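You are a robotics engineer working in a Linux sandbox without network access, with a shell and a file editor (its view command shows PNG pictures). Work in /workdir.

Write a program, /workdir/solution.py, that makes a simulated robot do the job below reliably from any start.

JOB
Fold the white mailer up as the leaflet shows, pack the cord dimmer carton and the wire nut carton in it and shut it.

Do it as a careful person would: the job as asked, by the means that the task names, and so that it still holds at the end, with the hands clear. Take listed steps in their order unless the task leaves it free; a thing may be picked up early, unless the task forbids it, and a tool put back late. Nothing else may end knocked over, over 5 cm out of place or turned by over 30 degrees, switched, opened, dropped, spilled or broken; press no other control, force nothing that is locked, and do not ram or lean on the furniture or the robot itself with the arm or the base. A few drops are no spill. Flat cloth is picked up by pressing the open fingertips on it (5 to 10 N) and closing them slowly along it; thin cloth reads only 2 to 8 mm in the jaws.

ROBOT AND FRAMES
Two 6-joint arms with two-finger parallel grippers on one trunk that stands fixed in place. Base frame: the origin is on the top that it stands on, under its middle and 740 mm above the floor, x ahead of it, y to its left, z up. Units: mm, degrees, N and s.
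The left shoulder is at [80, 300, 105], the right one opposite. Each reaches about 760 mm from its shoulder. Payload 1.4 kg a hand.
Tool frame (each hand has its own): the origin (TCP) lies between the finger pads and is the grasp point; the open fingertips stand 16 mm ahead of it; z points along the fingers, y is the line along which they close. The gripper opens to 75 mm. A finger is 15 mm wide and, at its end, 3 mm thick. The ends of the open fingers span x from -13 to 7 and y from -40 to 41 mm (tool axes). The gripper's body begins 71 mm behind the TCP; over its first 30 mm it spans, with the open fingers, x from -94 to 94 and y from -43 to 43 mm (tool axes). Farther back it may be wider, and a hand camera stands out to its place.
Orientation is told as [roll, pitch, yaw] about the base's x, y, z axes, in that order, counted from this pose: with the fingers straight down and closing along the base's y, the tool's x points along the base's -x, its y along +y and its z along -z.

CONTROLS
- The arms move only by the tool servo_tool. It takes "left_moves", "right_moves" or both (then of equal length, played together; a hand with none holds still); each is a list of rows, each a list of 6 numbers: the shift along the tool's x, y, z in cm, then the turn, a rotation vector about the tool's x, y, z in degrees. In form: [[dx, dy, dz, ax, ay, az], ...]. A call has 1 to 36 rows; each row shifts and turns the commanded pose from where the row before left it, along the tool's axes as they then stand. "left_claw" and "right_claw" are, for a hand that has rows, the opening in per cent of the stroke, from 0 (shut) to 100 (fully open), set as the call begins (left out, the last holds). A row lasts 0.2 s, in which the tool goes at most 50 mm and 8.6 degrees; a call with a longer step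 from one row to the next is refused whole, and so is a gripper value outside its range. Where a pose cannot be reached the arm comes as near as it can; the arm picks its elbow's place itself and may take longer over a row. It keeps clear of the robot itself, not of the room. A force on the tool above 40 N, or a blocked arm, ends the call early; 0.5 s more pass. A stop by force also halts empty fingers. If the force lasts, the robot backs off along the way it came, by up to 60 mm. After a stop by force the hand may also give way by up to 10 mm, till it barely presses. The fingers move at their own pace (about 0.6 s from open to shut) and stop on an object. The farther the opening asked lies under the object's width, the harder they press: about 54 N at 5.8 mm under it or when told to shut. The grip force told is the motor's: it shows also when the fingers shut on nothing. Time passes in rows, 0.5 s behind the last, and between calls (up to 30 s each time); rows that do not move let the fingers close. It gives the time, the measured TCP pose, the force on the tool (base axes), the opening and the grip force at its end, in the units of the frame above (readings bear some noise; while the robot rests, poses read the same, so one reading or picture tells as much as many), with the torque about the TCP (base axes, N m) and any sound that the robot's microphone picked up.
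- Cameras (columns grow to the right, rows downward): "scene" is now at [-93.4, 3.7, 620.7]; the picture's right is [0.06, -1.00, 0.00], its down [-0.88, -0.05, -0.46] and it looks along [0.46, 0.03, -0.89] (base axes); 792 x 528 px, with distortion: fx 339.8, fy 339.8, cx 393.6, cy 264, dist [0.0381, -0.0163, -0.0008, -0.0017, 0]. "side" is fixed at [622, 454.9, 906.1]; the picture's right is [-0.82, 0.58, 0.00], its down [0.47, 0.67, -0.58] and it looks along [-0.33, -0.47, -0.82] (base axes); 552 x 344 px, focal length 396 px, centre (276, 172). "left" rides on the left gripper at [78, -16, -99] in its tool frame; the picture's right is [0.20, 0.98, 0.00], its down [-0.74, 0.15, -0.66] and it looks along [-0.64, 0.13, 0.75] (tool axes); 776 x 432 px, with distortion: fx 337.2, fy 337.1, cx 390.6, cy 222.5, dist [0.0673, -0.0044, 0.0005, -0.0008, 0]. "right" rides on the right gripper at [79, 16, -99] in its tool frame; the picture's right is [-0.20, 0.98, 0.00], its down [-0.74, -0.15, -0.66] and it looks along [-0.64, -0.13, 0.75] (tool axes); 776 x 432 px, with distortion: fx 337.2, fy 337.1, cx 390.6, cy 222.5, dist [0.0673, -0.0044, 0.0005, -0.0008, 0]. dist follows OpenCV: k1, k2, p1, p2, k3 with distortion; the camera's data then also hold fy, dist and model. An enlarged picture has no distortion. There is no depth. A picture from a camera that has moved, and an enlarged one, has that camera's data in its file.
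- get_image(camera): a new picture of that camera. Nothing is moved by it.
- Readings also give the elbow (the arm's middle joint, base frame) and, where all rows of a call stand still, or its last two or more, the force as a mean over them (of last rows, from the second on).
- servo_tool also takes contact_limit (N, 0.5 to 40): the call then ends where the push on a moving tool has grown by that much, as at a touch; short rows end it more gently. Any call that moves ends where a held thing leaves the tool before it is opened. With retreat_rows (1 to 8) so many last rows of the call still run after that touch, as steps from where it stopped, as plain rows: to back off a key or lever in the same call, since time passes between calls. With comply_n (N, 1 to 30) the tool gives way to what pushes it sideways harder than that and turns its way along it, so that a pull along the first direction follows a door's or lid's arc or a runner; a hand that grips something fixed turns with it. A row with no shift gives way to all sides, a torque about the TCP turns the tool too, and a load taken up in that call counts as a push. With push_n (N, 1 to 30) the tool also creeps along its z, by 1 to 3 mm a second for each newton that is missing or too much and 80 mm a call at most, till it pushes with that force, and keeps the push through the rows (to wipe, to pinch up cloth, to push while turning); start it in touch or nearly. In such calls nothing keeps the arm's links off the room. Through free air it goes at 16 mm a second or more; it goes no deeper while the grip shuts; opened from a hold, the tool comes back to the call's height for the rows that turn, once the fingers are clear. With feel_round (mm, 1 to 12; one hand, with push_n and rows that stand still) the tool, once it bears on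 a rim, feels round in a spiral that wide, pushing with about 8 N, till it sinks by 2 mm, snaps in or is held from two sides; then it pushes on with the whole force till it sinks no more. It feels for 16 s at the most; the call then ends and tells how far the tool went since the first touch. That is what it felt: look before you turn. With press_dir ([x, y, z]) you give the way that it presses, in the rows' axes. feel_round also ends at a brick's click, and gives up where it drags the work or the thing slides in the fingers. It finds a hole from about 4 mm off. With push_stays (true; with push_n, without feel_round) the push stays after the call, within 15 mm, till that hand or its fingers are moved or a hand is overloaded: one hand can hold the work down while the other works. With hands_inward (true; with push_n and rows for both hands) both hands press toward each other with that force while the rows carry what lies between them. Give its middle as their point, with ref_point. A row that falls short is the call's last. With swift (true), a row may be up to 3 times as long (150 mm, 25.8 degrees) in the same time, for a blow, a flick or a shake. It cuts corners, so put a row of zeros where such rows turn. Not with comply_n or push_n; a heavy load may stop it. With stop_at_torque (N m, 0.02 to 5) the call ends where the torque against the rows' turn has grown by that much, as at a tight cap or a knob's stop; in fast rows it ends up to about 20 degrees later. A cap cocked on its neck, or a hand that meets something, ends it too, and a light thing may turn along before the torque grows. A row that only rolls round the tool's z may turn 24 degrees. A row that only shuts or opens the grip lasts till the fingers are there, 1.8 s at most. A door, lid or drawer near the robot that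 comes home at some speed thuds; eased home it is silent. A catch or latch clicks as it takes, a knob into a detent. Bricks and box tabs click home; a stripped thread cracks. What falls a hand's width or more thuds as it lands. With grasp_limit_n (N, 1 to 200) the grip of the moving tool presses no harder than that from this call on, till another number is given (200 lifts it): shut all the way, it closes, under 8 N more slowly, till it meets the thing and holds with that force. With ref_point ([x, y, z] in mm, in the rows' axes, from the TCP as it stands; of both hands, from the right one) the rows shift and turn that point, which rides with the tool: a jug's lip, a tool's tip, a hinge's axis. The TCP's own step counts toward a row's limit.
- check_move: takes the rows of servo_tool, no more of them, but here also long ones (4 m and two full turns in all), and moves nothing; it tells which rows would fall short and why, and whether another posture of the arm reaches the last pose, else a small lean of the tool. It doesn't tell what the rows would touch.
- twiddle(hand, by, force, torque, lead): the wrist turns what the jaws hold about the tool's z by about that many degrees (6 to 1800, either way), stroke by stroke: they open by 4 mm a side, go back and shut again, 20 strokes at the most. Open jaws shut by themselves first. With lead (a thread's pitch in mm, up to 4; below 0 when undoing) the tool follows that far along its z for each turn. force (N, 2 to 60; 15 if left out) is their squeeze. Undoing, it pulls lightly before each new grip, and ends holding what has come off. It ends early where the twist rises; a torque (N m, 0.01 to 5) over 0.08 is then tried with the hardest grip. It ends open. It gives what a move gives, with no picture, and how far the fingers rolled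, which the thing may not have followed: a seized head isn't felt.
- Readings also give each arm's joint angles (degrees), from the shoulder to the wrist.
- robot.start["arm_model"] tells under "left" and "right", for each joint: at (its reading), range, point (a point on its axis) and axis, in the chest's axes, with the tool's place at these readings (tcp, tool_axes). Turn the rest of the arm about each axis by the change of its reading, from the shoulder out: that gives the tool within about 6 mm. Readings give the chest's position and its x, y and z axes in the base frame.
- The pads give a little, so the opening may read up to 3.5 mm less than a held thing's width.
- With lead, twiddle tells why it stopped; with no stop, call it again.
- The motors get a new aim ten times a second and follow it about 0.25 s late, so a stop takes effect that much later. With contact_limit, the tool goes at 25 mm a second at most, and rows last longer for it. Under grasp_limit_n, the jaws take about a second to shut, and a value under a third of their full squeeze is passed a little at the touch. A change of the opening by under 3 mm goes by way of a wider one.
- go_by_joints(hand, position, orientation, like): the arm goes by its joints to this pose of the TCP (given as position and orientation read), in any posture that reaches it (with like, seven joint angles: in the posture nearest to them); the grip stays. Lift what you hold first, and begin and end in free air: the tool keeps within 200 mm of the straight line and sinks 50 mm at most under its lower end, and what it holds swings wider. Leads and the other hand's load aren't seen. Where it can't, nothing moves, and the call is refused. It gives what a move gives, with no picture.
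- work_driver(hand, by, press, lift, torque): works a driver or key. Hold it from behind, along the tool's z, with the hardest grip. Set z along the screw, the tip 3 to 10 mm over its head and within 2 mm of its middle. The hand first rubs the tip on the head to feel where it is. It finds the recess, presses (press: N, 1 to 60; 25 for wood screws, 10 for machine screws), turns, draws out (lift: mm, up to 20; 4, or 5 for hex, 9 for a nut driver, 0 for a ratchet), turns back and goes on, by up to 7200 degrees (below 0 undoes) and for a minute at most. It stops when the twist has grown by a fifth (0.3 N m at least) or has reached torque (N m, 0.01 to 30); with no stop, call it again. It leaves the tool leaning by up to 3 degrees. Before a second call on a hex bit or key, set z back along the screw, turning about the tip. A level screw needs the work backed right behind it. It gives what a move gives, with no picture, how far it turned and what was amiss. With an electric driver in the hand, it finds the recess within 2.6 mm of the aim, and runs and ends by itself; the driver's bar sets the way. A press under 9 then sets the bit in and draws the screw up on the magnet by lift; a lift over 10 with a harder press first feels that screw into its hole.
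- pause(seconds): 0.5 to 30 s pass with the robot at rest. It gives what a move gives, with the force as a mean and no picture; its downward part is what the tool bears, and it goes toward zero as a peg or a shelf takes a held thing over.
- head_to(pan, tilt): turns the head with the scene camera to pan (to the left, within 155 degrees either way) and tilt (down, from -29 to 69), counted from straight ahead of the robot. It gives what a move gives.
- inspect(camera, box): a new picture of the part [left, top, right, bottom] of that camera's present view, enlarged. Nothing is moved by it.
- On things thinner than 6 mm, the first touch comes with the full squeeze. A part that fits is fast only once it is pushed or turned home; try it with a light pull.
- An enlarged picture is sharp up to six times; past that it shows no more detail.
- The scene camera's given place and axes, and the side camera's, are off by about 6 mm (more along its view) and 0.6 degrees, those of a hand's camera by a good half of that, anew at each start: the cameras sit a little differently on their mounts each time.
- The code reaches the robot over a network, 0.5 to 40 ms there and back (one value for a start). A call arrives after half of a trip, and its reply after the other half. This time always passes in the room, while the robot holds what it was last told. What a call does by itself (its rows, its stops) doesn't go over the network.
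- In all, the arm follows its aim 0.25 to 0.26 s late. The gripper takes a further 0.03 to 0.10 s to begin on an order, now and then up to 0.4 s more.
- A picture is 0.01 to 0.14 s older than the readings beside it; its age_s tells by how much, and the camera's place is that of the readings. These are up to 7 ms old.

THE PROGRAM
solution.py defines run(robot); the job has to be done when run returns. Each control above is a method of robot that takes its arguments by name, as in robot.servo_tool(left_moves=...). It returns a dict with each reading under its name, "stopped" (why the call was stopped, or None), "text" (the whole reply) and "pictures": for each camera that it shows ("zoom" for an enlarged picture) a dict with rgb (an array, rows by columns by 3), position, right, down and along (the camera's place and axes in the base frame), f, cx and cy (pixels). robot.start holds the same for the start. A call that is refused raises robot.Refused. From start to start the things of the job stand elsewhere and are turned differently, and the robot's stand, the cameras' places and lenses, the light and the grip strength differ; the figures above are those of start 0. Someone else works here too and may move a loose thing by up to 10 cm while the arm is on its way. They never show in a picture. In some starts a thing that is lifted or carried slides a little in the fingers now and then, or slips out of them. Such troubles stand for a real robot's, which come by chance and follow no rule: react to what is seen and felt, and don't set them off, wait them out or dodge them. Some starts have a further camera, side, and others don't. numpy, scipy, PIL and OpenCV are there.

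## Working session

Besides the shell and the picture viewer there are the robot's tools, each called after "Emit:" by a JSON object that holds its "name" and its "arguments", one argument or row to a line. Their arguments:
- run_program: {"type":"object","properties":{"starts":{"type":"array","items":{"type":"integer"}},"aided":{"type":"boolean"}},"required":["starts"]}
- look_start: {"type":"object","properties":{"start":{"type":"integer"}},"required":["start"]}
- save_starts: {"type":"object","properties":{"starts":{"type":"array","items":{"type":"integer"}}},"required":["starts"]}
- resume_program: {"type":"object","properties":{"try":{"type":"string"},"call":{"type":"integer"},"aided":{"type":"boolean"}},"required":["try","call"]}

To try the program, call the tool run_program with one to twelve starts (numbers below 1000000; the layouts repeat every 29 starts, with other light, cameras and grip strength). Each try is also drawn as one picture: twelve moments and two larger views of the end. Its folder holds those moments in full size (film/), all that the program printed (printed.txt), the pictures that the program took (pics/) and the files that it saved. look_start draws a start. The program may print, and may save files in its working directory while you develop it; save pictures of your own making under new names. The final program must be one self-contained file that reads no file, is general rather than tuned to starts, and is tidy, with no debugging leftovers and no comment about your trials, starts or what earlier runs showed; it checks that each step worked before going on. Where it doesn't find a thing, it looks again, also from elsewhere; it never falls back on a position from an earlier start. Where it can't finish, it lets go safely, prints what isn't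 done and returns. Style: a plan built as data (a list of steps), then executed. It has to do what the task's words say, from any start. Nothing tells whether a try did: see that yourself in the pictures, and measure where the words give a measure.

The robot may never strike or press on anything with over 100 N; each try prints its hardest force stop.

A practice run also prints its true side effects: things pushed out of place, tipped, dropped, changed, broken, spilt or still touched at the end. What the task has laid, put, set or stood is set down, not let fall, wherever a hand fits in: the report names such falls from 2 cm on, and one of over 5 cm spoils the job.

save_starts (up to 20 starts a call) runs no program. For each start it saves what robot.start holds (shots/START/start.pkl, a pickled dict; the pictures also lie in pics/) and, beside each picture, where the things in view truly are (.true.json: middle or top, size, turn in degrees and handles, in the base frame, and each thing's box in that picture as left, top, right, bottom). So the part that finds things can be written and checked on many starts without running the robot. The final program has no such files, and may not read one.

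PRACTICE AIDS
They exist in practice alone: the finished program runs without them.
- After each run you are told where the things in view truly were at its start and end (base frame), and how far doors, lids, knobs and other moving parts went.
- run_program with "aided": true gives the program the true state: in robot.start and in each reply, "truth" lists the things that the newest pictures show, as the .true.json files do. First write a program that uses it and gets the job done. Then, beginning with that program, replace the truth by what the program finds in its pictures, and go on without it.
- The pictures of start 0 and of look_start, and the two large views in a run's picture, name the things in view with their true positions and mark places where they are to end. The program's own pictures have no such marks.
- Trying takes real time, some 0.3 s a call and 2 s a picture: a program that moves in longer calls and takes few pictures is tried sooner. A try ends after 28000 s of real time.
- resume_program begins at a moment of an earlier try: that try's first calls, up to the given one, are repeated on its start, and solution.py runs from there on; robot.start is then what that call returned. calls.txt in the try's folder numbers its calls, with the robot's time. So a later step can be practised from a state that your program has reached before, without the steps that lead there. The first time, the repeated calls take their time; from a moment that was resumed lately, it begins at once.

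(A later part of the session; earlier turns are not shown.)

```bash
cd /workdir && ls -la src dev && cat mk.sh && tail -5 runs/050_start1/calls.txt
```

```text
dev:
total 172
drwxr-xr-x  2 agent agent 4096 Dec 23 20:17 .
drwxr-xr-x 10 agent agent 4096 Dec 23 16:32 ..
-rw-r--r--  1 agent agent 3898 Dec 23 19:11 d.py
-rw-r--r--  1 agent agent 1241 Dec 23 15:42 e1.py
-rw-r--r--  1 agent agent  787 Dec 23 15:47 e2.py
-rw-r--r--  1 agent agent 2159 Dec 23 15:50 e3.py
-rw-r--r--  1 agent agent 1559 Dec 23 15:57 e4.py
-rw-r--r--  1 agent agent 1481 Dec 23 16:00 e5.py
-rw-r--r--  1 agent agent 1161 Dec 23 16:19 e6.py
-rw-r--r--  1 agent agent 2272 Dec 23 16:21 e7.py
-rw-r--r--  1 agent agent  942 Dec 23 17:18 f1.py
-rw-r--r--  1 agent agent  813 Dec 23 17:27 f2.py
-rw-r--r--  1 agent agent 1291 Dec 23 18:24 f3.py
-rw-r--r--  1 agent agent 3623 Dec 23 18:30 g1.py
-rw-r--r--  1 agent agent 2739 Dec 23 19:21 g2.py
-rw-r--r--  1 agent agent 3874 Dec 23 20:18 g3.py
-rw-r--r--  1 agent agent 2593 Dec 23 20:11 g4.py
-rw-r--r--  1 agent agent 1822 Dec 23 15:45 geo.py
-rw-r--r--  1 agent agent  743 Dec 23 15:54 hl.py
-rw-r--r--  1 agent agent 1768 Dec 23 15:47 kin.py
-rw-r--r--  1 agent agent  454 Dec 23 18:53 lg.py
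-rw-r--r--  1 agent agent  783 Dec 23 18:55 lg2.py
-rw-r--r--  1 agent agent 3328 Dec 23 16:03 lib0.py
-rw-r--r--  1 agent agent 1035 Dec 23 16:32 mkcal.py
-rw-r--r--  1 agent agent  644 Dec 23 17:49 ov.py
-rw-r--r--  1 agent agent  883 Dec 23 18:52 s10.py
-rw-r--r--  1 agent agent  597 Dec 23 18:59 s11.py
-rw-r--r--  1 agent agent 1608 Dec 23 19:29 s12.py
-rw-r--r--  1 agent agent  400 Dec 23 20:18 s13.py
-rw-r--r--  1 agent agent  608 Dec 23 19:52 s14.py
-rw-r--r--  1 agent agent  768 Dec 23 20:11 s15.py
-rw-r--r--  1 agent agent  914 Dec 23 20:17 s16.py
-rw-r--r--  1 agent agent 7108 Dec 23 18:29 sim.py
-rw-r--r--  1 agent agent  627 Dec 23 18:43 t1.py
-rw-r--r--  1 agent agent  599 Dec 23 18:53 t2.py
-rw-r--r--  1 agent agent 1672 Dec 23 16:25 tc.py
-rw-r--r--  1 agent agent 2507 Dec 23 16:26 tc2.py
-rw-r--r--  1 agent agent 1902 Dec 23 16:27 tc3.py
-rw-r--r--  1 agent agent  936 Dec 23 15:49 tg.py
-rw-r--r--  1 agent agent 1027 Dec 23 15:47 tk.py
-rw-r--r--  1 agent agent 3923 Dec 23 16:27 vis0.py
-rw-r--r--  1 agent agent  238 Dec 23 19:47 x.py

src:
total 28
drwxr-xr-x  2 agent agent 4096 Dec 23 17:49 .
drwxr-xr-x 10 agent agent 4096 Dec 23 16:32 ..
-rw-r--r--  1 agent agent 4852 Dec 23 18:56 a_geom.py
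-rw-r--r--  1 agent agent 5846 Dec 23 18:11 b_rig.py
-rw-r--r--  1 agent agent 2124 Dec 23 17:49 c_card.py
#!/bin/bash
cd /workdir; cat "$@" > solution.py; python3 -m py_compile solution.py
183 221.5 s check_move
184 222.8 s servo_tool
185 222.8 s check_move
186 225.5 s servo_tool
187 225.5 s get_image
```

```bash
cd /workdir && cat src/a_geom.py src/b_rig.py src/c_card.py
```

```text
import cv2
import numpy as np
from scipy.ndimage import map_coordinates
from scipy.optimize import least_squares
from scipy.spatial.transform import Rotation

# ---------------------------------------------------------------- poses

X, Y, Z = np.eye(3)


def unit(v):
    v = np.asarray(v, float)
    return v / np.linalg.norm(v)


def pose(p=(0, 0, 0), R=np.eye(3)):
    T = np.eye(4)
    T[:3, :3], T[:3, 3] = R, p
    return T


def rot(axis, degrees):
    return cv2.Rodrigues(unit(axis) * np.radians(degrees))[0]


def turn(point, axis, degrees):
    """The turn about a line."""
    R = rot(axis, degrees)
    return pose(np.asarray(point, float) - R @ point, R)


def twist(x):
    return pose(x[:3], cv2.Rodrigues(np.radians(x[3:6]))[0])


def untwist(T):
    return np.r_[T[:3, 3], np.degrees(Rotation.from_matrix(T[:3, :3]).as_rotvec())]


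def flat(x, y, yaw):
    return pose((x, y, 0), rot(Z, yaw))


def yaw_of(T):
    return np.degrees(np.arctan2(T[1, 0], T[0, 0]))


def inv(T):
    return pose(-T[:3, :3].T @ T[:3, 3], T[:3, :3].T)


def apply(T, points):
    return np.asarray(points, float) @ T[:3, :3].T + T[:3, 3]


def gap(A, B):
    """Millimetres and degrees between two poses."""
    d = untwist(inv(A) @ B)
    return np.linalg.norm(d[:3]), np.linalg.norm(d[3:])


def line(A, B, mm=30, deg=7):
    """Poses from A (left out) to B, at most mm and deg apart."""
    d, a = gap(A, B)
    n = max(1, int(np.ceil(max(d / mm, a / deg))))
    step = untwist(inv(A) @ B)
    return [A @ twist(step * (i + 1) / n) for i in range(n)]


def raised(T, dz):
    return pose((0, 0, dz)) @ T


# ---------------------------------------------------------------- arm kinematics

SIDE = {'left': 1, 'right': -1}
LOW = np.array([-148, -88, 2, -88, 2, -118.])
HIGH = np.array([173, 118, 175, 88, 178, 118.])
STIFFNESS = np.array([300, 400, 300, 14, 14, 8.5]) * 1000
UPPER, FORE, FORE_BEND, WRIST, HAND_Z, HAND_X = 264.0, 252.25, 13.76, 74.0, 166.3, 44.0


def joints_for(hand, T):
    """The joint angles for a tool pose; the elbow's is below its range if the pose is too far."""
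    s, R = SIDE[hand], T[:3, :3]
    wrist = T[:3, 3] - HAND_Z * R[:, 2] - HAND_X * R[:, 0] - [60, 300 * s, 105]
    swing = np.arctan2(wrist[1], wrist[0])
    out = np.array([np.cos(swing), np.sin(swing), 0])
    across = np.array([-out[1], out[0], 0])
    pitch = (np.arctan2(R[:, 2] @ out, R[2, 2]) + np.pi / 4) % (2 * np.pi) - np.pi / 4
    r, z = wrist @ out - 20 - WRIST * np.sin(pitch), wrist[2] - WRIST * np.cos(pitch)
    c = (r * r + z * z - UPPER ** 2 - FORE ** 2) / (2 * UPPER * FORE)
    bend = np.arccos(np.clip(c, -1, 1))
    shoulder = np.arctan2(r, z) - np.arctan2(FORE * np.sin(bend), UPPER + FORE * np.cos(bend))
    elbow = bend + np.radians(FORE_BEND)
    back = np.sin(pitch) * Z - np.cos(pitch) * out
    roll = np.arctan2(R[:, 1] @ back, -R[:, 0] @ back)
    tilt = np.pi / 2 + s * np.arcsin(np.clip(R[:, 2] @ across, -1, 1))
    q = np.degrees([-s * swing, shoulder, elbow, pitch - shoulder - elbow, tilt, -s * roll])
    if abs(c) > 1:
        q[2] = -100
    return q


def links(hand, q):
    """The frames from the arm's foot to its tool."""
    s = SIDE[hand]
    frames = [pose((60, 300 * s, 105), rot(Z, -s * q[0]))]
    for p, axis, angle in (((20, 0, 0), Y, q[1]), ((0, 0, UPPER), Y, q[2] - FORE_BEND),
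                           ((0, 0, FORE), Y, q[3] + FORE_BEND), ((0, 0, WRIST), X, -s * (q[4] - 90)),
                           ((0, 0, 0), Z, -s * q[5]), ((HAND_X, 0, HAND_Z), Z, 0)):
        frames.append(frames[-1] @ pose(p, rot(axis, angle)))
    return frames


def read_pose(reply, hand):
    R = Rotation.from_euler('xyz', reply[hand + '_orientation'], degrees=True).as_matrix()
    return pose(reply[hand + '_position'], R @ np.diag([-1., 1., -1.]))


class Arm:
    """One arm, with what its readings are off by: in the joints, at the foot and at the camera."""

    def __init__(self, hand):
        self.hand = hand
        self.errors = np.zeros((3, 6))

    def joints(self, T):
        return joints_for(self.hand, inv(twist(self.errors[1])) @ T) - self.errors[0]

    def at(self, q):
        return twist(self.errors[1]) @ links(self.hand, q + self.errors[0])[-1]

    def margin(self, T):
        q = self.joints(T)
        return min((q - LOW).min(), (HIGH - q).min())

    def true(self, reading):
        return self.at(joints_for(self.hand, reading))

    def reading(self, T):
        return links(self.hand, self.joints(T))[-1]

    def loaded(self, T, force, at=(1, 0, 16)):
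        """Where to aim so that the soft joints rest at T while the tool's point `at` exerts this force."""
        q, point = self.joints(T), apply(T, at)
        slope = np.array([apply(self.at(q + 0.01 * e), at) - point for e in np.eye(6)]) / np.radians(0.01)
        return self.at(q + np.degrees(slope @ force / STIFFNESS))


# ---------------------------------------------------------------- driving the arms

TIP = (1, 0, 16)


class Trouble(Exception):
    """A step did not go as it should."""


class Rig:
    """The robot, commanded in true poses."""

    def __init__(self, robot):
        self.robot, self.reply = robot, robot.start
        self.arm = {h: Arm(h) for h in SIDE}
        self.aim = {h: read_pose(self.reply, h) for h in SIDE}

    def now(self, hand):
        return self.arm[hand].true(read_pose(self.reply, hand))

    def goal(self, hand):
        return self.arm[hand].true(self.aim[hand])

    def width(self, hand):
        return self.reply[hand + '_width']

    def play(self, paths, widths=None, **options):
        """Runs one list of poses for each hand; tells whether all were run."""
        rows = {}
        for hand, path in paths.items():
            if min(self.arm[hand].margin(T) for T in path) < 0:
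                raise Trouble('a pose is out of the %s arm\'s reach' % hand)
            rows[hand] = [self.arm[hand].reading(T) for T in path]
        count = max(len(r) for r in rows.values())
        for first in range(0, count, 36):
            call = dict(options)
            for hand, aims in rows.items():
                call[hand + '_moves'] = []
                for k in range(first, min(first + 36, count)):
                    aim = aims[min(k, len(aims) - 1)]
                    step = untwist(inv(self.aim[hand]) @ aim) * [.1, .1, .1, 1, 1, 1]
                    call[hand + '_moves'].append([float(v) for v in step])
                    self.aim[hand] = aim
                if widths and hand in widths:
                    call[hand + '_claw'] = float(np.clip(widths[hand] / 0.75, 0, 100))
            self.reply = self.robot.servo_tool(**call)
            short = 'out of reach' in self.reply['text']
            if self.reply['stopped'] or short:
                for hand in rows:
                    self.aim[hand] = read_pose(self.reply, hand)
                if short:
                    raise Trouble('an arm fell short of its pose')
                return False
        return True

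    def go(self, hand, *poses, width=None, mm=30, deg=7, **options):
        """Moves one hand straight through the poses."""
        path = [self.goal(hand)]
        for T in poses:
            path += line(path[-1], T, mm, deg)
        return self.play({hand: path[1:]}, None if width is None else {hand: width}, **options)

    def grip(self, hand, width, force=200, rows=3):
        self.play({hand: [self.goal(hand)] * rows}, {hand: width}, grasp_limit_n=force)

    def go_both(self, targets, widths=None, mm=30, deg=7):
        """Moves the hands straight to their poses, at the same time."""
        return self.play({h: line(self.goal(h), T, mm, deg) for h, T in targets.items()}, widths)

    def travel(self, targets, widths=None):
        """Moves the hands through free air, joint by joint."""
        paths = {}
        for hand, T in targets.items():
            arm = self.arm[hand]
            a, b = arm.joints(self.goal(hand)), arm.joints(T)
            for n in range(1, 200):
                paths[hand] = [arm.at(a + (b - a) * k / n) for k in range(n + 1)]
                if all(np.less(gap(A, B), (42, 8)).all() for A, B in zip(paths[hand], paths[hand][1:])):
                    break
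            del paths[hand][0]
        return self.play(paths, widths)

    def steer(self, paths, axes=(1, 1, 1), rows=4, rounds=3, most=30):
        """Follows the paths against a load: along `axes`, what the tips trail by is added to the aim."""
        lead = {h: np.zeros(3) for h in paths}
        count = max(len(p) for p in paths.values())
        for first in range(0, count + rounds * rows, rows):
            parts = {h: p[first:first + rows] or p[-1:] for h, p in paths.items()}
            self.play({h: [pose(lead[h]) @ T for T in part] for h, part in parts.items()})
            trail = {h: (apply(part[-1], TIP) - apply(self.now(h), TIP)) * axes for h, part in parts.items()}
            worst = max(np.linalg.norm(t) for t in trail.values())
            if first + rows >= count and worst < 1.2:
                break
            for hand in paths:
                lead[hand] += trail[hand]
                lead[hand] *= min(1, most / (np.linalg.norm(lead[hand]) + 1e-9))
        return worst

    def wait(self, seconds):
        self.reply = self.robot.pause(seconds=seconds)


def tool(point, side, lean=(0, 0), at=TIP):
    """The tool pose that has its point `at` on `point`, its x toward `side`, and leans toward x and y."""
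    z = -unit([np.tan(np.radians(lean[0])), np.tan(np.radians(lean[1])), 1])
    x = unit(np.asarray(side, float) - z * (z @ side))
    R = np.column_stack([x, np.cross(z, x), z])
    return pose(np.asarray(point, float) - R @ at, R)


def toward(azimuth):
    return np.array([np.cos(np.radians(azimuth)), np.sin(np.radians(azimuth)), 0])


def leaning(azimuth, tilt, spin):
    """The axes of a tool that stands with its x toward `spin` and is then leant toward `azimuth`."""
    return rot(toward(azimuth + 90), tilt) @ np.column_stack([toward(spin), toward(spin - 90), -Z])


def placed(point, R, at=TIP):
    return pose(np.asarray(point, float) - R @ at, R)


def pointing(point, back, side):
    """The tool with its tip on `point`, its wrist toward `back` and its x toward `side`."""
    z = -unit(back)
    x = unit(np.asarray(side, float) - z * (z @ side))
    return placed(point, np.column_stack([x, np.cross(z, x), z]))


def poking(point, normal, R):
    """The shut tool with its tip against a face at `point`."""
    tip = np.array([(x, y, 16) for x in (-4, 7) for y in (-2, 2)]) @ R.T
    middle = tip.mean(0)
    return pose(point - middle + normal * ((middle - tip) @ normal).max(), R)


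def backed(T, mm):
    return T @ pose((0, 0, -mm))


# ---------------------------------------------------------------- the mailer
# Its frame lies under the middle of its floor, x toward the front wall. Outlines are those of the flat blank.

def both_halves(half):
    return half + [(x, -y) for x, y in reversed(half)]


def mailer_panels():
    """For each panel: its parent, a point on its crease, the crease's axis and its outline."""
    panels = {
        'floor': (None, None, None, both_halves([(51.5, 88.3), (-51.5, 88.3)])),
        'front': ('floor', (51.5, 0), -Y, both_halves([(114.6, 86.5), (51.5, 86.5)])),
        'back': ('floor', (-51.5, 0), Y, both_halves([(-51.5, 86.5), (-114.5, 86.5)])),
        'lid': ('back', (-114.5, 0), Y, both_halves([(-114.5, 78.5), (-213.6, 78.5)])),
        'flap': ('lid', (-213.6, 0), Y, both_halves([(-213.6, 72.7), (-252, 72.7), (-266, 66.8), (-271.9, 53)]))}
    ear = [(112.8, 85), (111.3, 108.3), (97, 132.7), (54.5, 132.7), (54.5, 85)]
    for hand, s in SIDE.items():
        for name, parent, y, outline in (
                ('front ear', 'front', 85, ear),
                ('back ear', 'back', 85, [(-x, y) for x, y in reversed(ear)]),
                ('outer', 'floor', 88.3, [(53.4, 88.3), (53.4, 151.3), (-53.4, 151.3), (-53.4, 88.3)]),
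                ('top', hand + ' outer', 151.3, [(49.4, 151.3), (49.4, 158), (-49.4, 158), (-49.4, 151.3)]),
                ('inner', hand + ' top', 158, [(49.4, 158), (46.3, 219.65), (-46.3, 219.65), (-49.4, 158)]),
                ('wing', 'lid', 77, [(-117, 77), (-122, 94), (-131, 108), (-144, 121), (-160, 131.1), (-189.2, 131.1),
                                     (-208.5, 77)])):
            panels[hand + ' ' + name] = (parent, (0, s * y), s * X, [(a, s * b) for a, b in outline[::s]])
    return panels


PANELS = mailer_panels()


def folded(angles):
    """For each panel, the pose that takes it from the flat blank to where these crease angles put it."""
    frames = {}
    for name, (parent, point, axis, _) in PANELS.items():
        frames[name] = frames[parent] @ turn((*point, 1.5), axis, angles.get(name, 0)) if parent else np.eye(4)
    return frames
```

```bash
cd /workdir && cat dev/d.py dev/g1.py dev/g2.py dev/g3.py dev/g4.py
```

```text
import pickle, json
np.set_printoptions(precision=1, suppress=True, linewidth=170)
def thing(g, n):
    for t in g.reply.get('truth') or []:
        if t['name'] == n: return t
def tmailer(g):
    t = thing(g, 'white mailer'); return flat(t['centre'][0], t['centre'][1], t['yaw'] - 90)
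def angs(g):
    t = thing(g, 'white mailer')
    return 'M %s ' % (t and (t['centre'], t['yaw'], t['tilt']),) + ' '.join('%s=%.1f' % (''.join(w[:2] for w in t['name'].split()[2:]), t['now']) for t in g.reply.get('truth') or [] if 'now' in t and abs(t['now']) > 2.9)
def rep(g, h, M, tag='', at=(1, 0, 16)):
    T = inv(M) @ g.now(h); C = inv(M) @ g.goal(h)
    print(tag, 't%.1f' % g.reply['t'], h[0], apply(T, at), 'lag', apply(T, at) - apply(C, at), untwist(pose(R=T[:3, :3] @ C[:3, :3].T))[3:], 'F', M[:3, :3].T @ g.reply[h + '_ft_force'], 'w', g.width(h), g.reply[h + '_grasp_force'], g.reply['stopped'] or '', angs(g))
def rig1(robot):
    g = Rig(robot); c = pickle.load(open('/workdir/state/cal1.pkl', 'rb'))
    for h in SIDE: g.arm[h].errors = c[h]
    restore(g)
    return g
def zoomat(g, P, size=120, cam='scene'):
    c = g.lastcam = getattr(g, 'lastcam', None) or g.robot.get_image(camera=cam)['pictures'][cam]
    d = np.asarray(P, float) - c['position']; u = c['cx'] + c['f'] * (d @ c['right']) / (d @ c['along']); v = c['cy'] + c['f'] * (d @ c['down']) / (d @ c['along'])
    H, W = c['rgb'].shape[:2]; u = np.clip(u, size / 2, W - size / 2); v = np.clip(v, size / 3, H - size / 3)
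    g.robot.inspect(camera=cam, box=[int(u - size / 2), int(v - size / 3), int(u + size / 2), int(v + size / 3)])
_play = Rig.play
def _p(self, *a, **k):
    try: r = _play(self, *a, **k)
    except Trouble:
        print('  TEXT', [l for l in self.reply['text'].split('\n') if 'reach' in l]); raise
    t = [l for l in self.reply['text'].split('\n') if not l.startswith(('t:', 'left_', 'right_', 'chest', 'head', 'truth')) and 'joints allow' not in l]
    t = ' | '.join(t)[:420]
    if t and t != getattr(self, 'lasttext', None): print('  TEXT', t)
    self.lasttext = t
    return r
Rig.play = _p

import glob, os, time
def key(r): return (round(r['t'], 1),) + tuple(np.round(r['left_position'], 0)) + tuple(np.round(r['right_position'], 0))
def restore(g):
    if g.reply['t'] == 0: return
    for f in sorted(glob.glob('/workdir/runs/*/aims.pkl'), reverse=True):
        try: d = pickle.load(open(f, 'rb'))
        except Exception: continue
        for k, v in d.items():
            if abs(k[0] - g.reply['t']) < 3 and np.allclose(k[1:], key(g.reply)[1:], atol=1.1):
                best = min(d, key=lambda k: abs(k[0] - g.reply['t']) + np.abs(np.subtract(k[1:], key(g.reply)[1:])).sum())
                g.aim = d[best]; print('restored', f, best[0]); return
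    print('NOT restored')
_aims = {}; _log = []
_play2 = Rig.play
def _p2(self, *a, **k):
    r = _play2(self, *a, **k); _log.append((dict(self.aim), {n: v for n, v in self.reply.items() if n not in ('pictures', 'text', 'truth')})); pickle.dump(_log, open('log.pkl', 'wb')); _aims[key(self.reply)] = dict(self.aim); pickle.dump(_aims, open('aims.pkl', 'wb')); return r
Rig.play = _p2
_wait = Rig.wait
def _w(self, s):
    _wait(self, s); _aims[key(self.reply)] = dict(self.aim); pickle.dump(_aims, open('aims.pkl', 'wb'))
Rig.wait = _w
def snap(g, P=(280, 0, 60), size=330):
    zoomat(g, P, size)
    try: g.robot.get_image(camera='side')
    except Exception: pass
def tlook(g):
    g.reply = dict(g.reply, truth=g.robot.get_image(camera='scene')['truth']); print('LOOK t%.1f' % g.reply['t'], angs(g)); return tmailer(g)

def checked(robot):
    st = robot.servo_tool
    def f(**k):
        r = robot.check_move(**{n: v for n, v in k.items() if n.endswith('_moves')})
        if 'short' in r['text'] and not r['text'].startswith('All'): print('  CHECK', r['text'][:400].replace('\n', ' | '))
        return st(**k)
    robot.servo_tool = f

HOME = {h: tool([340, 340 * s, 110], -X) for h, s in SIDE.items()}
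def drag(g, M, goal, depth=3):
    P = {h: tool([0, 118 * s, 3], -X, (0, 0)) for h, s in SIDE.items()}
    g.travel({h: raised(M @ P[h], 60) for h in SIDE}, {h: 30 for h in SIDE})
    g.go_both({h: raised(M @ P[h], -depth) for h in SIDE})
    path = line(M, goal, 12, 3)
    g.steer({h: [raised(K @ P[h], -depth) for K in path] for h in SIDE}, (1, 1, 0))
    for h in SIDE: rep(g, h, goal, 'dragged')
    g.go_both({h: raised(goal @ P[h], -depth) for h in SIDE})
    g.go_both({h: raised(goal @ P[h], 60) for h in SIDE})
def roll(g, M, top=13, lim=13, d=14):
    h = 'left'
    P = lambda a, w, d, x=44: M @ tool([x, 40, 3 - d], Y, (-a, 0), (1, -w / 2, 16))
    g.travel({h: P(-2.5, 75, -50)}, {h: 75}); g.go(h, P(-2.5, 75, -8), P(-2.5, 75, 0), P(-2.5, 75, d))
    g.grip(h, 45, lim, 1); w = g.width(h); rep(g, h, M, 'closed', (1, -w / 2, 16))
    x = apply(inv(M) @ g.now(h), (1, -w / 2, 16))[0]
    g.go(h, P(top, w, d, x), deg=3); rep(g, h, M, 'roll', (1, -g.width(h) / 2, 16))
    g.wait(5)
    g.go(h, P(top * .5, g.width(h), 12, x), deg=4)
    g.go(h, P(top * .5, 75, 10, x), width=75, grasp_limit_n=200)
    g.go(h, P(top * .4, 75, -2, x), P(0, 75, -50, x))
def front(g, M):
    h, o = 'left', 'right'
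    B = M @ placed([-175, -110, 3], leaning(240, 8, 150))
    G = pointing([51.5 + 35, 66, 1.5], toward(30), toward(120))
    W = lambda a: M @ folded({'front': a})['front'] @ G
    R = (inv(M) @ W(40))[:3, :3]
    low = (7, -18, 16) if R[2, 1] > 0 else (7, 18, 16)
    E = lambda x, z: M @ placed([x, 70, z], R, low)
    g.travel({o: raised(B, 50), h: E(126, 40)}, {o: 10, h: 30})
    g.go_both({o: raised(B, -8), h: E(124, -0.5)}); rep(g, o, M, 'B'); rep(g, h, M, 'A', low)
    g.go(h, E(106, -0.5), mm=5); rep(g, h, M, 'under', low)
    g.go(h, W(40), mm=6); rep(g, h, M, 'in'); snap(g)
    g.grip(h, 0); rep(g, h, M, 'pinch')
    g.play({h: [raised(W(a), -6) for a in np.linspace(45, 142, 16)]}); rep(g, h, M, 'fold'); snap(g)
    g.wait(9); rep(g, h, M, 'held')
    g.play({h: [raised(W(a), -2) for a in np.linspace(136, 84, 9)]}); rep(g, h, M, 'back')
    g.go(o, raised(B, 60))
G = pointing([51.5 + 35, 66, 1.5], toward(30), toward(120))
def level(T): return flat(T[0, 3], T[1, 3], yaw_of(T))
def swing(g, M):
    h, o = 'left', 'right'
    grip = folded({'front': 84})['front'] @ G
    goal = flat(322, -5, -4)
    B = placed([-94, -68, 3], leaning(221, 40, 292))
    g.play({h: [K @ grip for K in line(M, goal, 10, 3)]})
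    M = level(g.now(h) @ inv(grip)); print('est', M[:2, 3], yaw_of(M)); rep(g, h, M, 'shifted')
    g.travel({o: raised(M @ B, 60)}, {o: 0}); g.go(o, M @ B); g.go(o, M @ turn(apply(B, (1, 0, -209)), toward(311), -4.5) @ raised(B, -4)); rep(g, o, M, 'B')
    def S(phi, strut=14):
        K = M @ turn([-51.5, 0, 1.5], -Y, phi) @ pose((-strut, 0, 0))
        return K @ folded({'front': 84 - .45 * phi})['front'] @ G
    g.go(h, S(0), mm=6); rep(g, h, M, 'strut')
    for k in range(0, 100, 26):
        g.play({h: [S(p) for p in np.linspace(k + 5, k + 26, 5)]}); rep(g, h, M, 'swing')
    snap(g); g.wait(9); rep(g, h, M, 'held'); rep(g, o, M, 'B')
    g.play({h: [S(p, 10) for p in np.linspace(98, 62, 8)]})
    g.go(o, M @ B, raised(M @ B, 8), backed(raised(M @ B, 8), 60), pose((0, -150, 0)) @ backed(raised(M @ B, 8), 60))
    g.play({h: [S(p, 0) for p in np.linspace(55, 0, 12)]}); rep(g, h, M, 'down')
    g.go(h, M @ grip, width=30); g.go(h, backed(M @ grip, 70))
def run(robot):
    g = rig1(robot); M = flat(275, -3, 27)
    g.go('right', raised(g.goal('right'), 70))
    swing(g, M); M = tlook(g); snap(g)
def wedge(g, M):
    h, o = 'left', 'right'
    B = M @ placed([-175, -110, 3], leaning(240, 8, 150))
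    W = lambda a: M @ folded({'front': a})['front'] @ G
    R = (inv(M) @ W(40))[:3, :3]
    low = (7, -18, 16) if R[2, 1] > 0 else (7, 18, 16)
    E = lambda x, z: M @ placed([x, 70, z], R, low)
    g.travel({o: raised(B, 50), h: E(126, 40)}, {o: 10, h: 30})
    g.go_both({o: raised(B, -8), h: E(124, -0.5)})
    g.go(h, E(106, -0.5), mm=5)
    g.go(h, W(40), mm=6)
    g.grip(h, 0); rep(g, h, M, 'pinch')
    g.play({h: [raised(W(a), -4) for a in np.linspace(45, 80, 6)]}); rep(g, h, M, 'fold')
    g.go(o, raised(B, 60))
def swing(g, M):
    h, o = 'left', 'right'
    A = g.arm[h]; CREASE = np.array([51.5, 0, 1.5])
    grip = inv(M @ folded({'front': 80})['front']) @ g.now(h)
    def W(M, c, wall): return M @ pose(c - CREASE) @ folded({'front': wall})['front'] @ grip
    def arc(phi): return np.array([-51.5 + 103 * np.cos(np.radians(phi)), 0, 1.5 + 103 * np.sin(np.radians(phi))])
    def wall(phi): return np.interp(phi, [0, 50, 85, 120, 141], [80, 72, 76, 98, 114])
    def crease(M): return apply(inv(M) @ g.now(h) @ inv(grip), CREASE)
    at = apply(inv(grip), CREASE + [0, 60, 0])
    goal = flat(322, -5, -4)
    B = placed([-94, -64, 3], leaning(221, 40, 292))
    g.play({h: [W(K, CREASE, 80) for K in line(M, goal, 12, 4)]})
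    M = level(g.now(h) @ inv(W(np.eye(4), CREASE, 80)))
    g.travel({o: raised(M @ B, 60)}, {o: 0}); g.go(o, M @ B); g.go(o, g.arm[o].loaded(M @ B, -18 * Z))
    def L(phi, strut, push, slide=0):
        return A.loaded(W(M, arc(phi) + slide * X, wall(phi)), M[:3, :3] @ rot(-Y, phi) @ [-strut, 0, push], at)
    g.play({h: [L(p, 4 + p / 60, 1 + p / 50, -6) for p in np.linspace(6, 117, 19)]}); print(crease(M), angs(g))
    g.go(o, M @ B, backed(M @ B, 55), pose((0, -45, 125)) @ backed(M @ B, 55), placed((270, -300, 150), leaning(180, 30, 240)))
    g.play({h: [L(p, 5, 4, -4) for p in np.linspace(122, 141, 4)]}); print(crease(M), angs(g))
    rep(g, h, M, 'shut'); g.wait(9)
    g.play({h: [L(p, 5, 1, 4) for p in np.linspace(135, 100, 6)]}); print(crease(M), angs(g))
    g.play({h: [L(p, 5, -1.5, 8) for p in np.linspace(95, 55, 8)]}); print(crease(M), angs(g))
    end, M = M, flat(305, -10, 0); Ms = [end @ twist(untwist(inv(end) @ M) * u) for u in np.linspace(0, 1, 10)[1:]]
    g.play({h: [W(K, arc(p), wall(p)) for K, p in zip(Ms, np.linspace(48, 0, 9))]}); rep(g, h, M, 'down')
    g.play({h: [raised(W(M, CREASE, a), -4) for a in np.linspace(85, 120, 6)]}); rep(g, h, M, 'front')
    g.wait(9); snap(g)
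    g.go(h, W(M, CREASE, 75)); g.grip(h, 60); tlook(g)
def run(robot):
    g = rig1(robot); checked(robot); M = flat(275, -3, 27)
    wedge(g, M); swing(g, flat(273, -2, 27))
OTHER = {'left': 'right', 'right': 'left'}
PARK = {h: placed((270, 300 * s, 150), leaning(180, 30, 180 - 60 * s)) for h, s in SIDE.items()}
def mirror(T):
    F = np.diag([1., -1, 1, 1]); return F @ T @ F
def sided(hand, T): return T if hand == 'left' else mirror(T)
def spin(g, M):
    h = 'left'; F = folded({'front': 72})['front']
    g.go(h, M @ F @ G); g.grip(h, 0)
    grip = inv(M) @ g.now(h)
    g.play({h: [flat(300, 0, a) @ grip for a in np.linspace(7, 116, 16)]})
    M = level(g.now(h) @ inv(grip)); print('est', M[:2, 3], yaw_of(M), angs(g))
    G2 = pointing([51.5 + 35, -25, 1.5], toward(0), toward(-90))
    g.grip(h, 40, rows=2); g.go(h, backed(g.goal(h), 70))
    g.travel({h: backed(M @ F @ G2, 70)}); g.go(h, M @ F @ G2); g.grip(h, 0)
    grip = inv(M) @ g.now(h)
    g.play({h: [K @ grip for K in line(M, flat(285, 0, 180), 12, 6)]})
    M = level(g.now(h) @ inv(grip)); print('est', M[:2, 3], yaw_of(M), angs(g))
    g.grip(h, 40, rows=2); g.go(h, backed(g.goal(h), 70))
    return M
def press(g, o, N):
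    B = N @ sided(o, placed((0, 180, 3), leaning(90, 20, 90)))
    g.travel({o: backed(B, 70)}, {o: 66}); g.go(o, B); g.go(o, g.arm[o].loaded(B, -22 * Z)); return B
def ear_name(h, wall): return '%s %s ear' % (OTHER[h], wall)
def backpose(h, M, lean, a, off=0):
    name = ear_name(h, 'back'); F = M @ folded({'back': lean, name: a})[name]; u = np.clip((a - 15) / 130, 0, 1)
    R = (M @ flat(0, 0, 180) @ sided(h, pose(R=leaning(*[np.interp(a, [10, 65, 145], v) for v in ((93, 120, 172), (56, 54, 36), (182, 215, 90))]))))[:3, :3]
    return pose(-M[:3, 0] * off) @ poking(apply(F, (-51.5 - 12 - 8 * u, -SIDE[h] * (123 - u), 0)), F[:3, 2], R)
def frontpose(h, M, lean, a, turned=0):
    name = ear_name(h, 'front'); G = sided(h, pointing([51.5 + 34, -85 - 33, 1.5], toward(-8), toward(82)))
    return M @ folded({'front': lean, name: a})[name] @ turn(apply(G, TIP), -SIDE[h] * X, turned) @ G
def back_ear(g, h, M, lean=69, top=133):
    P = lambda a, off=0: backpose(h, M, lean, a, off)
    g.travel({h: backed(P(0, 24), 60)}, {h: 0}); g.go(h, P(0, 24))
    g.go(h, *[P(a) for a in np.linspace(0, top, 16)], mm=9, deg=8.4); rep(g, h, M, 'back')
    g.wait(2)
    g.go(h, *[P(a) for a in np.linspace(top - 8, 110, 4)], deg=8.4); g.go(h, raised(P(110), 75))
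def front_ear(g, h, M, lean=78, top=140):
    P = lambda a, t=0: frontpose(h, M, lean, a, t)
    g.travel({h: backed(P(0, 22), 60)}, {h: 34}); g.go(h, P(0, 22))
    g.play({h: [P(a, 22 - a) for a in np.linspace(0, 22, 5)]}, {h: 0})
    g.play({h: [P(a) for a in np.linspace(29, top, 17)]}); rep(g, h, M, 'front')
    g.wait(2)
    g.go(h, *[P(a) for a in np.linspace(top - 7, 80, 9)], frontpose(h, M, 88, 80), frontpose(h, M, 84, 78)); g.grip(h, 30, rows=2); g.go(h, backed(g.goal(h), 60))
def wallpose(h, M, a, off=0):
    F = M @ folded({'front': a})['front']; R = (M @ flat(0, 0, 180) @ sided(h, pose(R=leaning(150, np.interp(a, [70, 120], [34, 16]), 95))))[:3, :3]
    return poking(apply(F, (51.5 + 52, -SIDE[h] * 35, -off)), F[:3, 2], R), F[:3, 2]
def set_front(g, h, M, lean=70):
    P = lambda a, off=0: wallpose(h, M, a, off)[0]
    g.travel({h: raised(P(lean, 18), 50)}, {h: 0}); g.go(h, P(lean, 18), P(lean), *[P(a) for a in np.linspace(lean + 10, 140, 8)]); rep(g, h, M, 'wall')
    for F in (8, 14, 20):
        T, n = wallpose(h, M, 142 + F / 4); g.go(h, g.arm[h].loaded(T, F * unit(n - 0.5 * Z))); rep(g, h, M, F)
    g.wait(9); rep(g, h, M, 'held')
    g.go(h, *[P(a) for a in np.linspace(135, 75, 7)], P(75, 10), raised(P(75, 10), 50)); tlook(g)
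def run(robot):
    g = rig1(robot); checked(robot); M = tlook(g); N = M @ flat(0, 0, 180)
    for h in SIDE:
        o = OTHER[h]; g.travel({h: PARK[h]}); B = press(g, o, N)
        if h == 'left': set_front(g, h, M)
        back_ear(g, h, M); front_ear(g, h, M)
        g.go(o, B, backed(B, 70))
    g.travel(PARK); tlook(g)
def worker(u, z, lo, lr, x, w):
    return placed((x, u, z), rot(X, -lo) @ leaning(180, lr, 180), (1, -w / 2, 16))
def holder(lean):
    F = flat(0, 0, 180) @ folded({'front': lean})['front']
    return F @ pointing([51.5 + 38, -24, 1.5], toward(-44), toward(-134))
EDGE = (-13.3, 0, 5.6)
def stay(z): return placed((0, 93, z), leaning(90, 44, 270), EDGE)
RAISE = [(194, 25, 55, 5, -12), (183, 50, 55, 10, -12), (167, 75, 52, 15, -12), (150, 93, 48, 20, -12), (131, 106, 42, 25, -12), (110, 113, 36, 28, -12), (88, 116, 30, 30, -12), (68, 112, 24, 32, -12)]
AGAIN = [(160, 98, 32, 30, -8), (125, 104, 30, 30, -8), (95, 108, 28, 32, -8), (72, 107, 24, 34, -8)]
OVER = [(54, 102, 20, 35, -8), (46, 86, 17, 37, -4), (46, 68, 15, 38, 0)]
DOWN = [(44, 54, 10, 40, 4), (42, 40, 5, 41, 8), (41, 22, 0, 41, 9)]
def crease_side(g, h, M, lean):
    o = OTHER[h]; N = M @ flat(0, 0, 180); W = lambda k, w=0: N @ sided(h, worker(*k, w)); H = lambda a: N @ sided(o, holder(a))
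    g.travel({o: backed(H(lean), 65), h: W((250, 60, 55, 0, -12))}, {o: 30, h: 0}); g.go_both({o: H(lean), h: W((240, 6, 55, 0, -12))}); g.grip(o, 0)
    tilt = N @ turn((0, -88 * SIDE[h], 0), X * SIDE[h], 5) @ inv(N)
    g.go(o, raised(tilt @ H(max(lean, 76)), 5))
    g.go(h, W((197, 5, 55, 0, -12)), mm=10)
    g.go(o, H(max(lean, 84)), g.arm[o].loaded(H(max(lean, 84)), -20 * Z), mm=10)
    g.go(h, *[W(k) for k in RAISE + OVER], mm=12); rep(g, h, M, 'over')
    g.go(h, *[W(k) for k in OVER[::-1] + AGAIN[::-1]], mm=20)
    g.go(o, H(lean)); g.grip(o, 30, rows=2); g.go(o, backed(H(lean), 60))
def latch(g, h, M):
    o = OTHER[h]; N = M @ flat(0, 0, 180); W = lambda k, w=50: N @ sided(h, worker(*k, w)); S = lambda z: N @ sided(o, stay(z))
    g.travel({o: S(110), h: W(AGAIN[0])}, {o: 68, h: 50}); g.go(o, S(66)); g.go(o, g.arm[o].loaded(S(63.4), -12 * Z, EDGE), mm=5); rep(g, o, M, 'touch', EDGE)
    for w, z in ((54, 61), (42, 58), (30, 55), (18, 52)):
        g.go(o, g.arm[o].loaded(S(z), -15 * Z, EDGE), width=w); rep(g, o, M, w, EDGE)
    snap(g)
    g.go(h, *[W(k) for k in AGAIN + OVER], mm=12); rep(g, h, M, 'over'); snap(g)
    g.go(h, *[W(k) for k in DOWN], mm=12); rep(g, h, M, 'down')
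    g.go(h, W((59, 20, 0, 41, 9), 32), width=32, mm=8); rep(g, h, M, 'light')
    g.go(h, W((80, 20, 0, 41, 9), 10), width=0); g.wait(1); rep(g, h, M, 'squeeze'); snap(g); print(g.reply['text'][:200])
    g.grip(h, 30); g.go(h, backed(g.goal(h), 70)); g.go(o, S(52), S(110))
def run(robot):
    g = rig1(robot); checked(robot); crease_side(g, 'left', flat(285, -3, 180.7), 70); M = tlook(g); latch(g, 'left', M); tlook(g)
```

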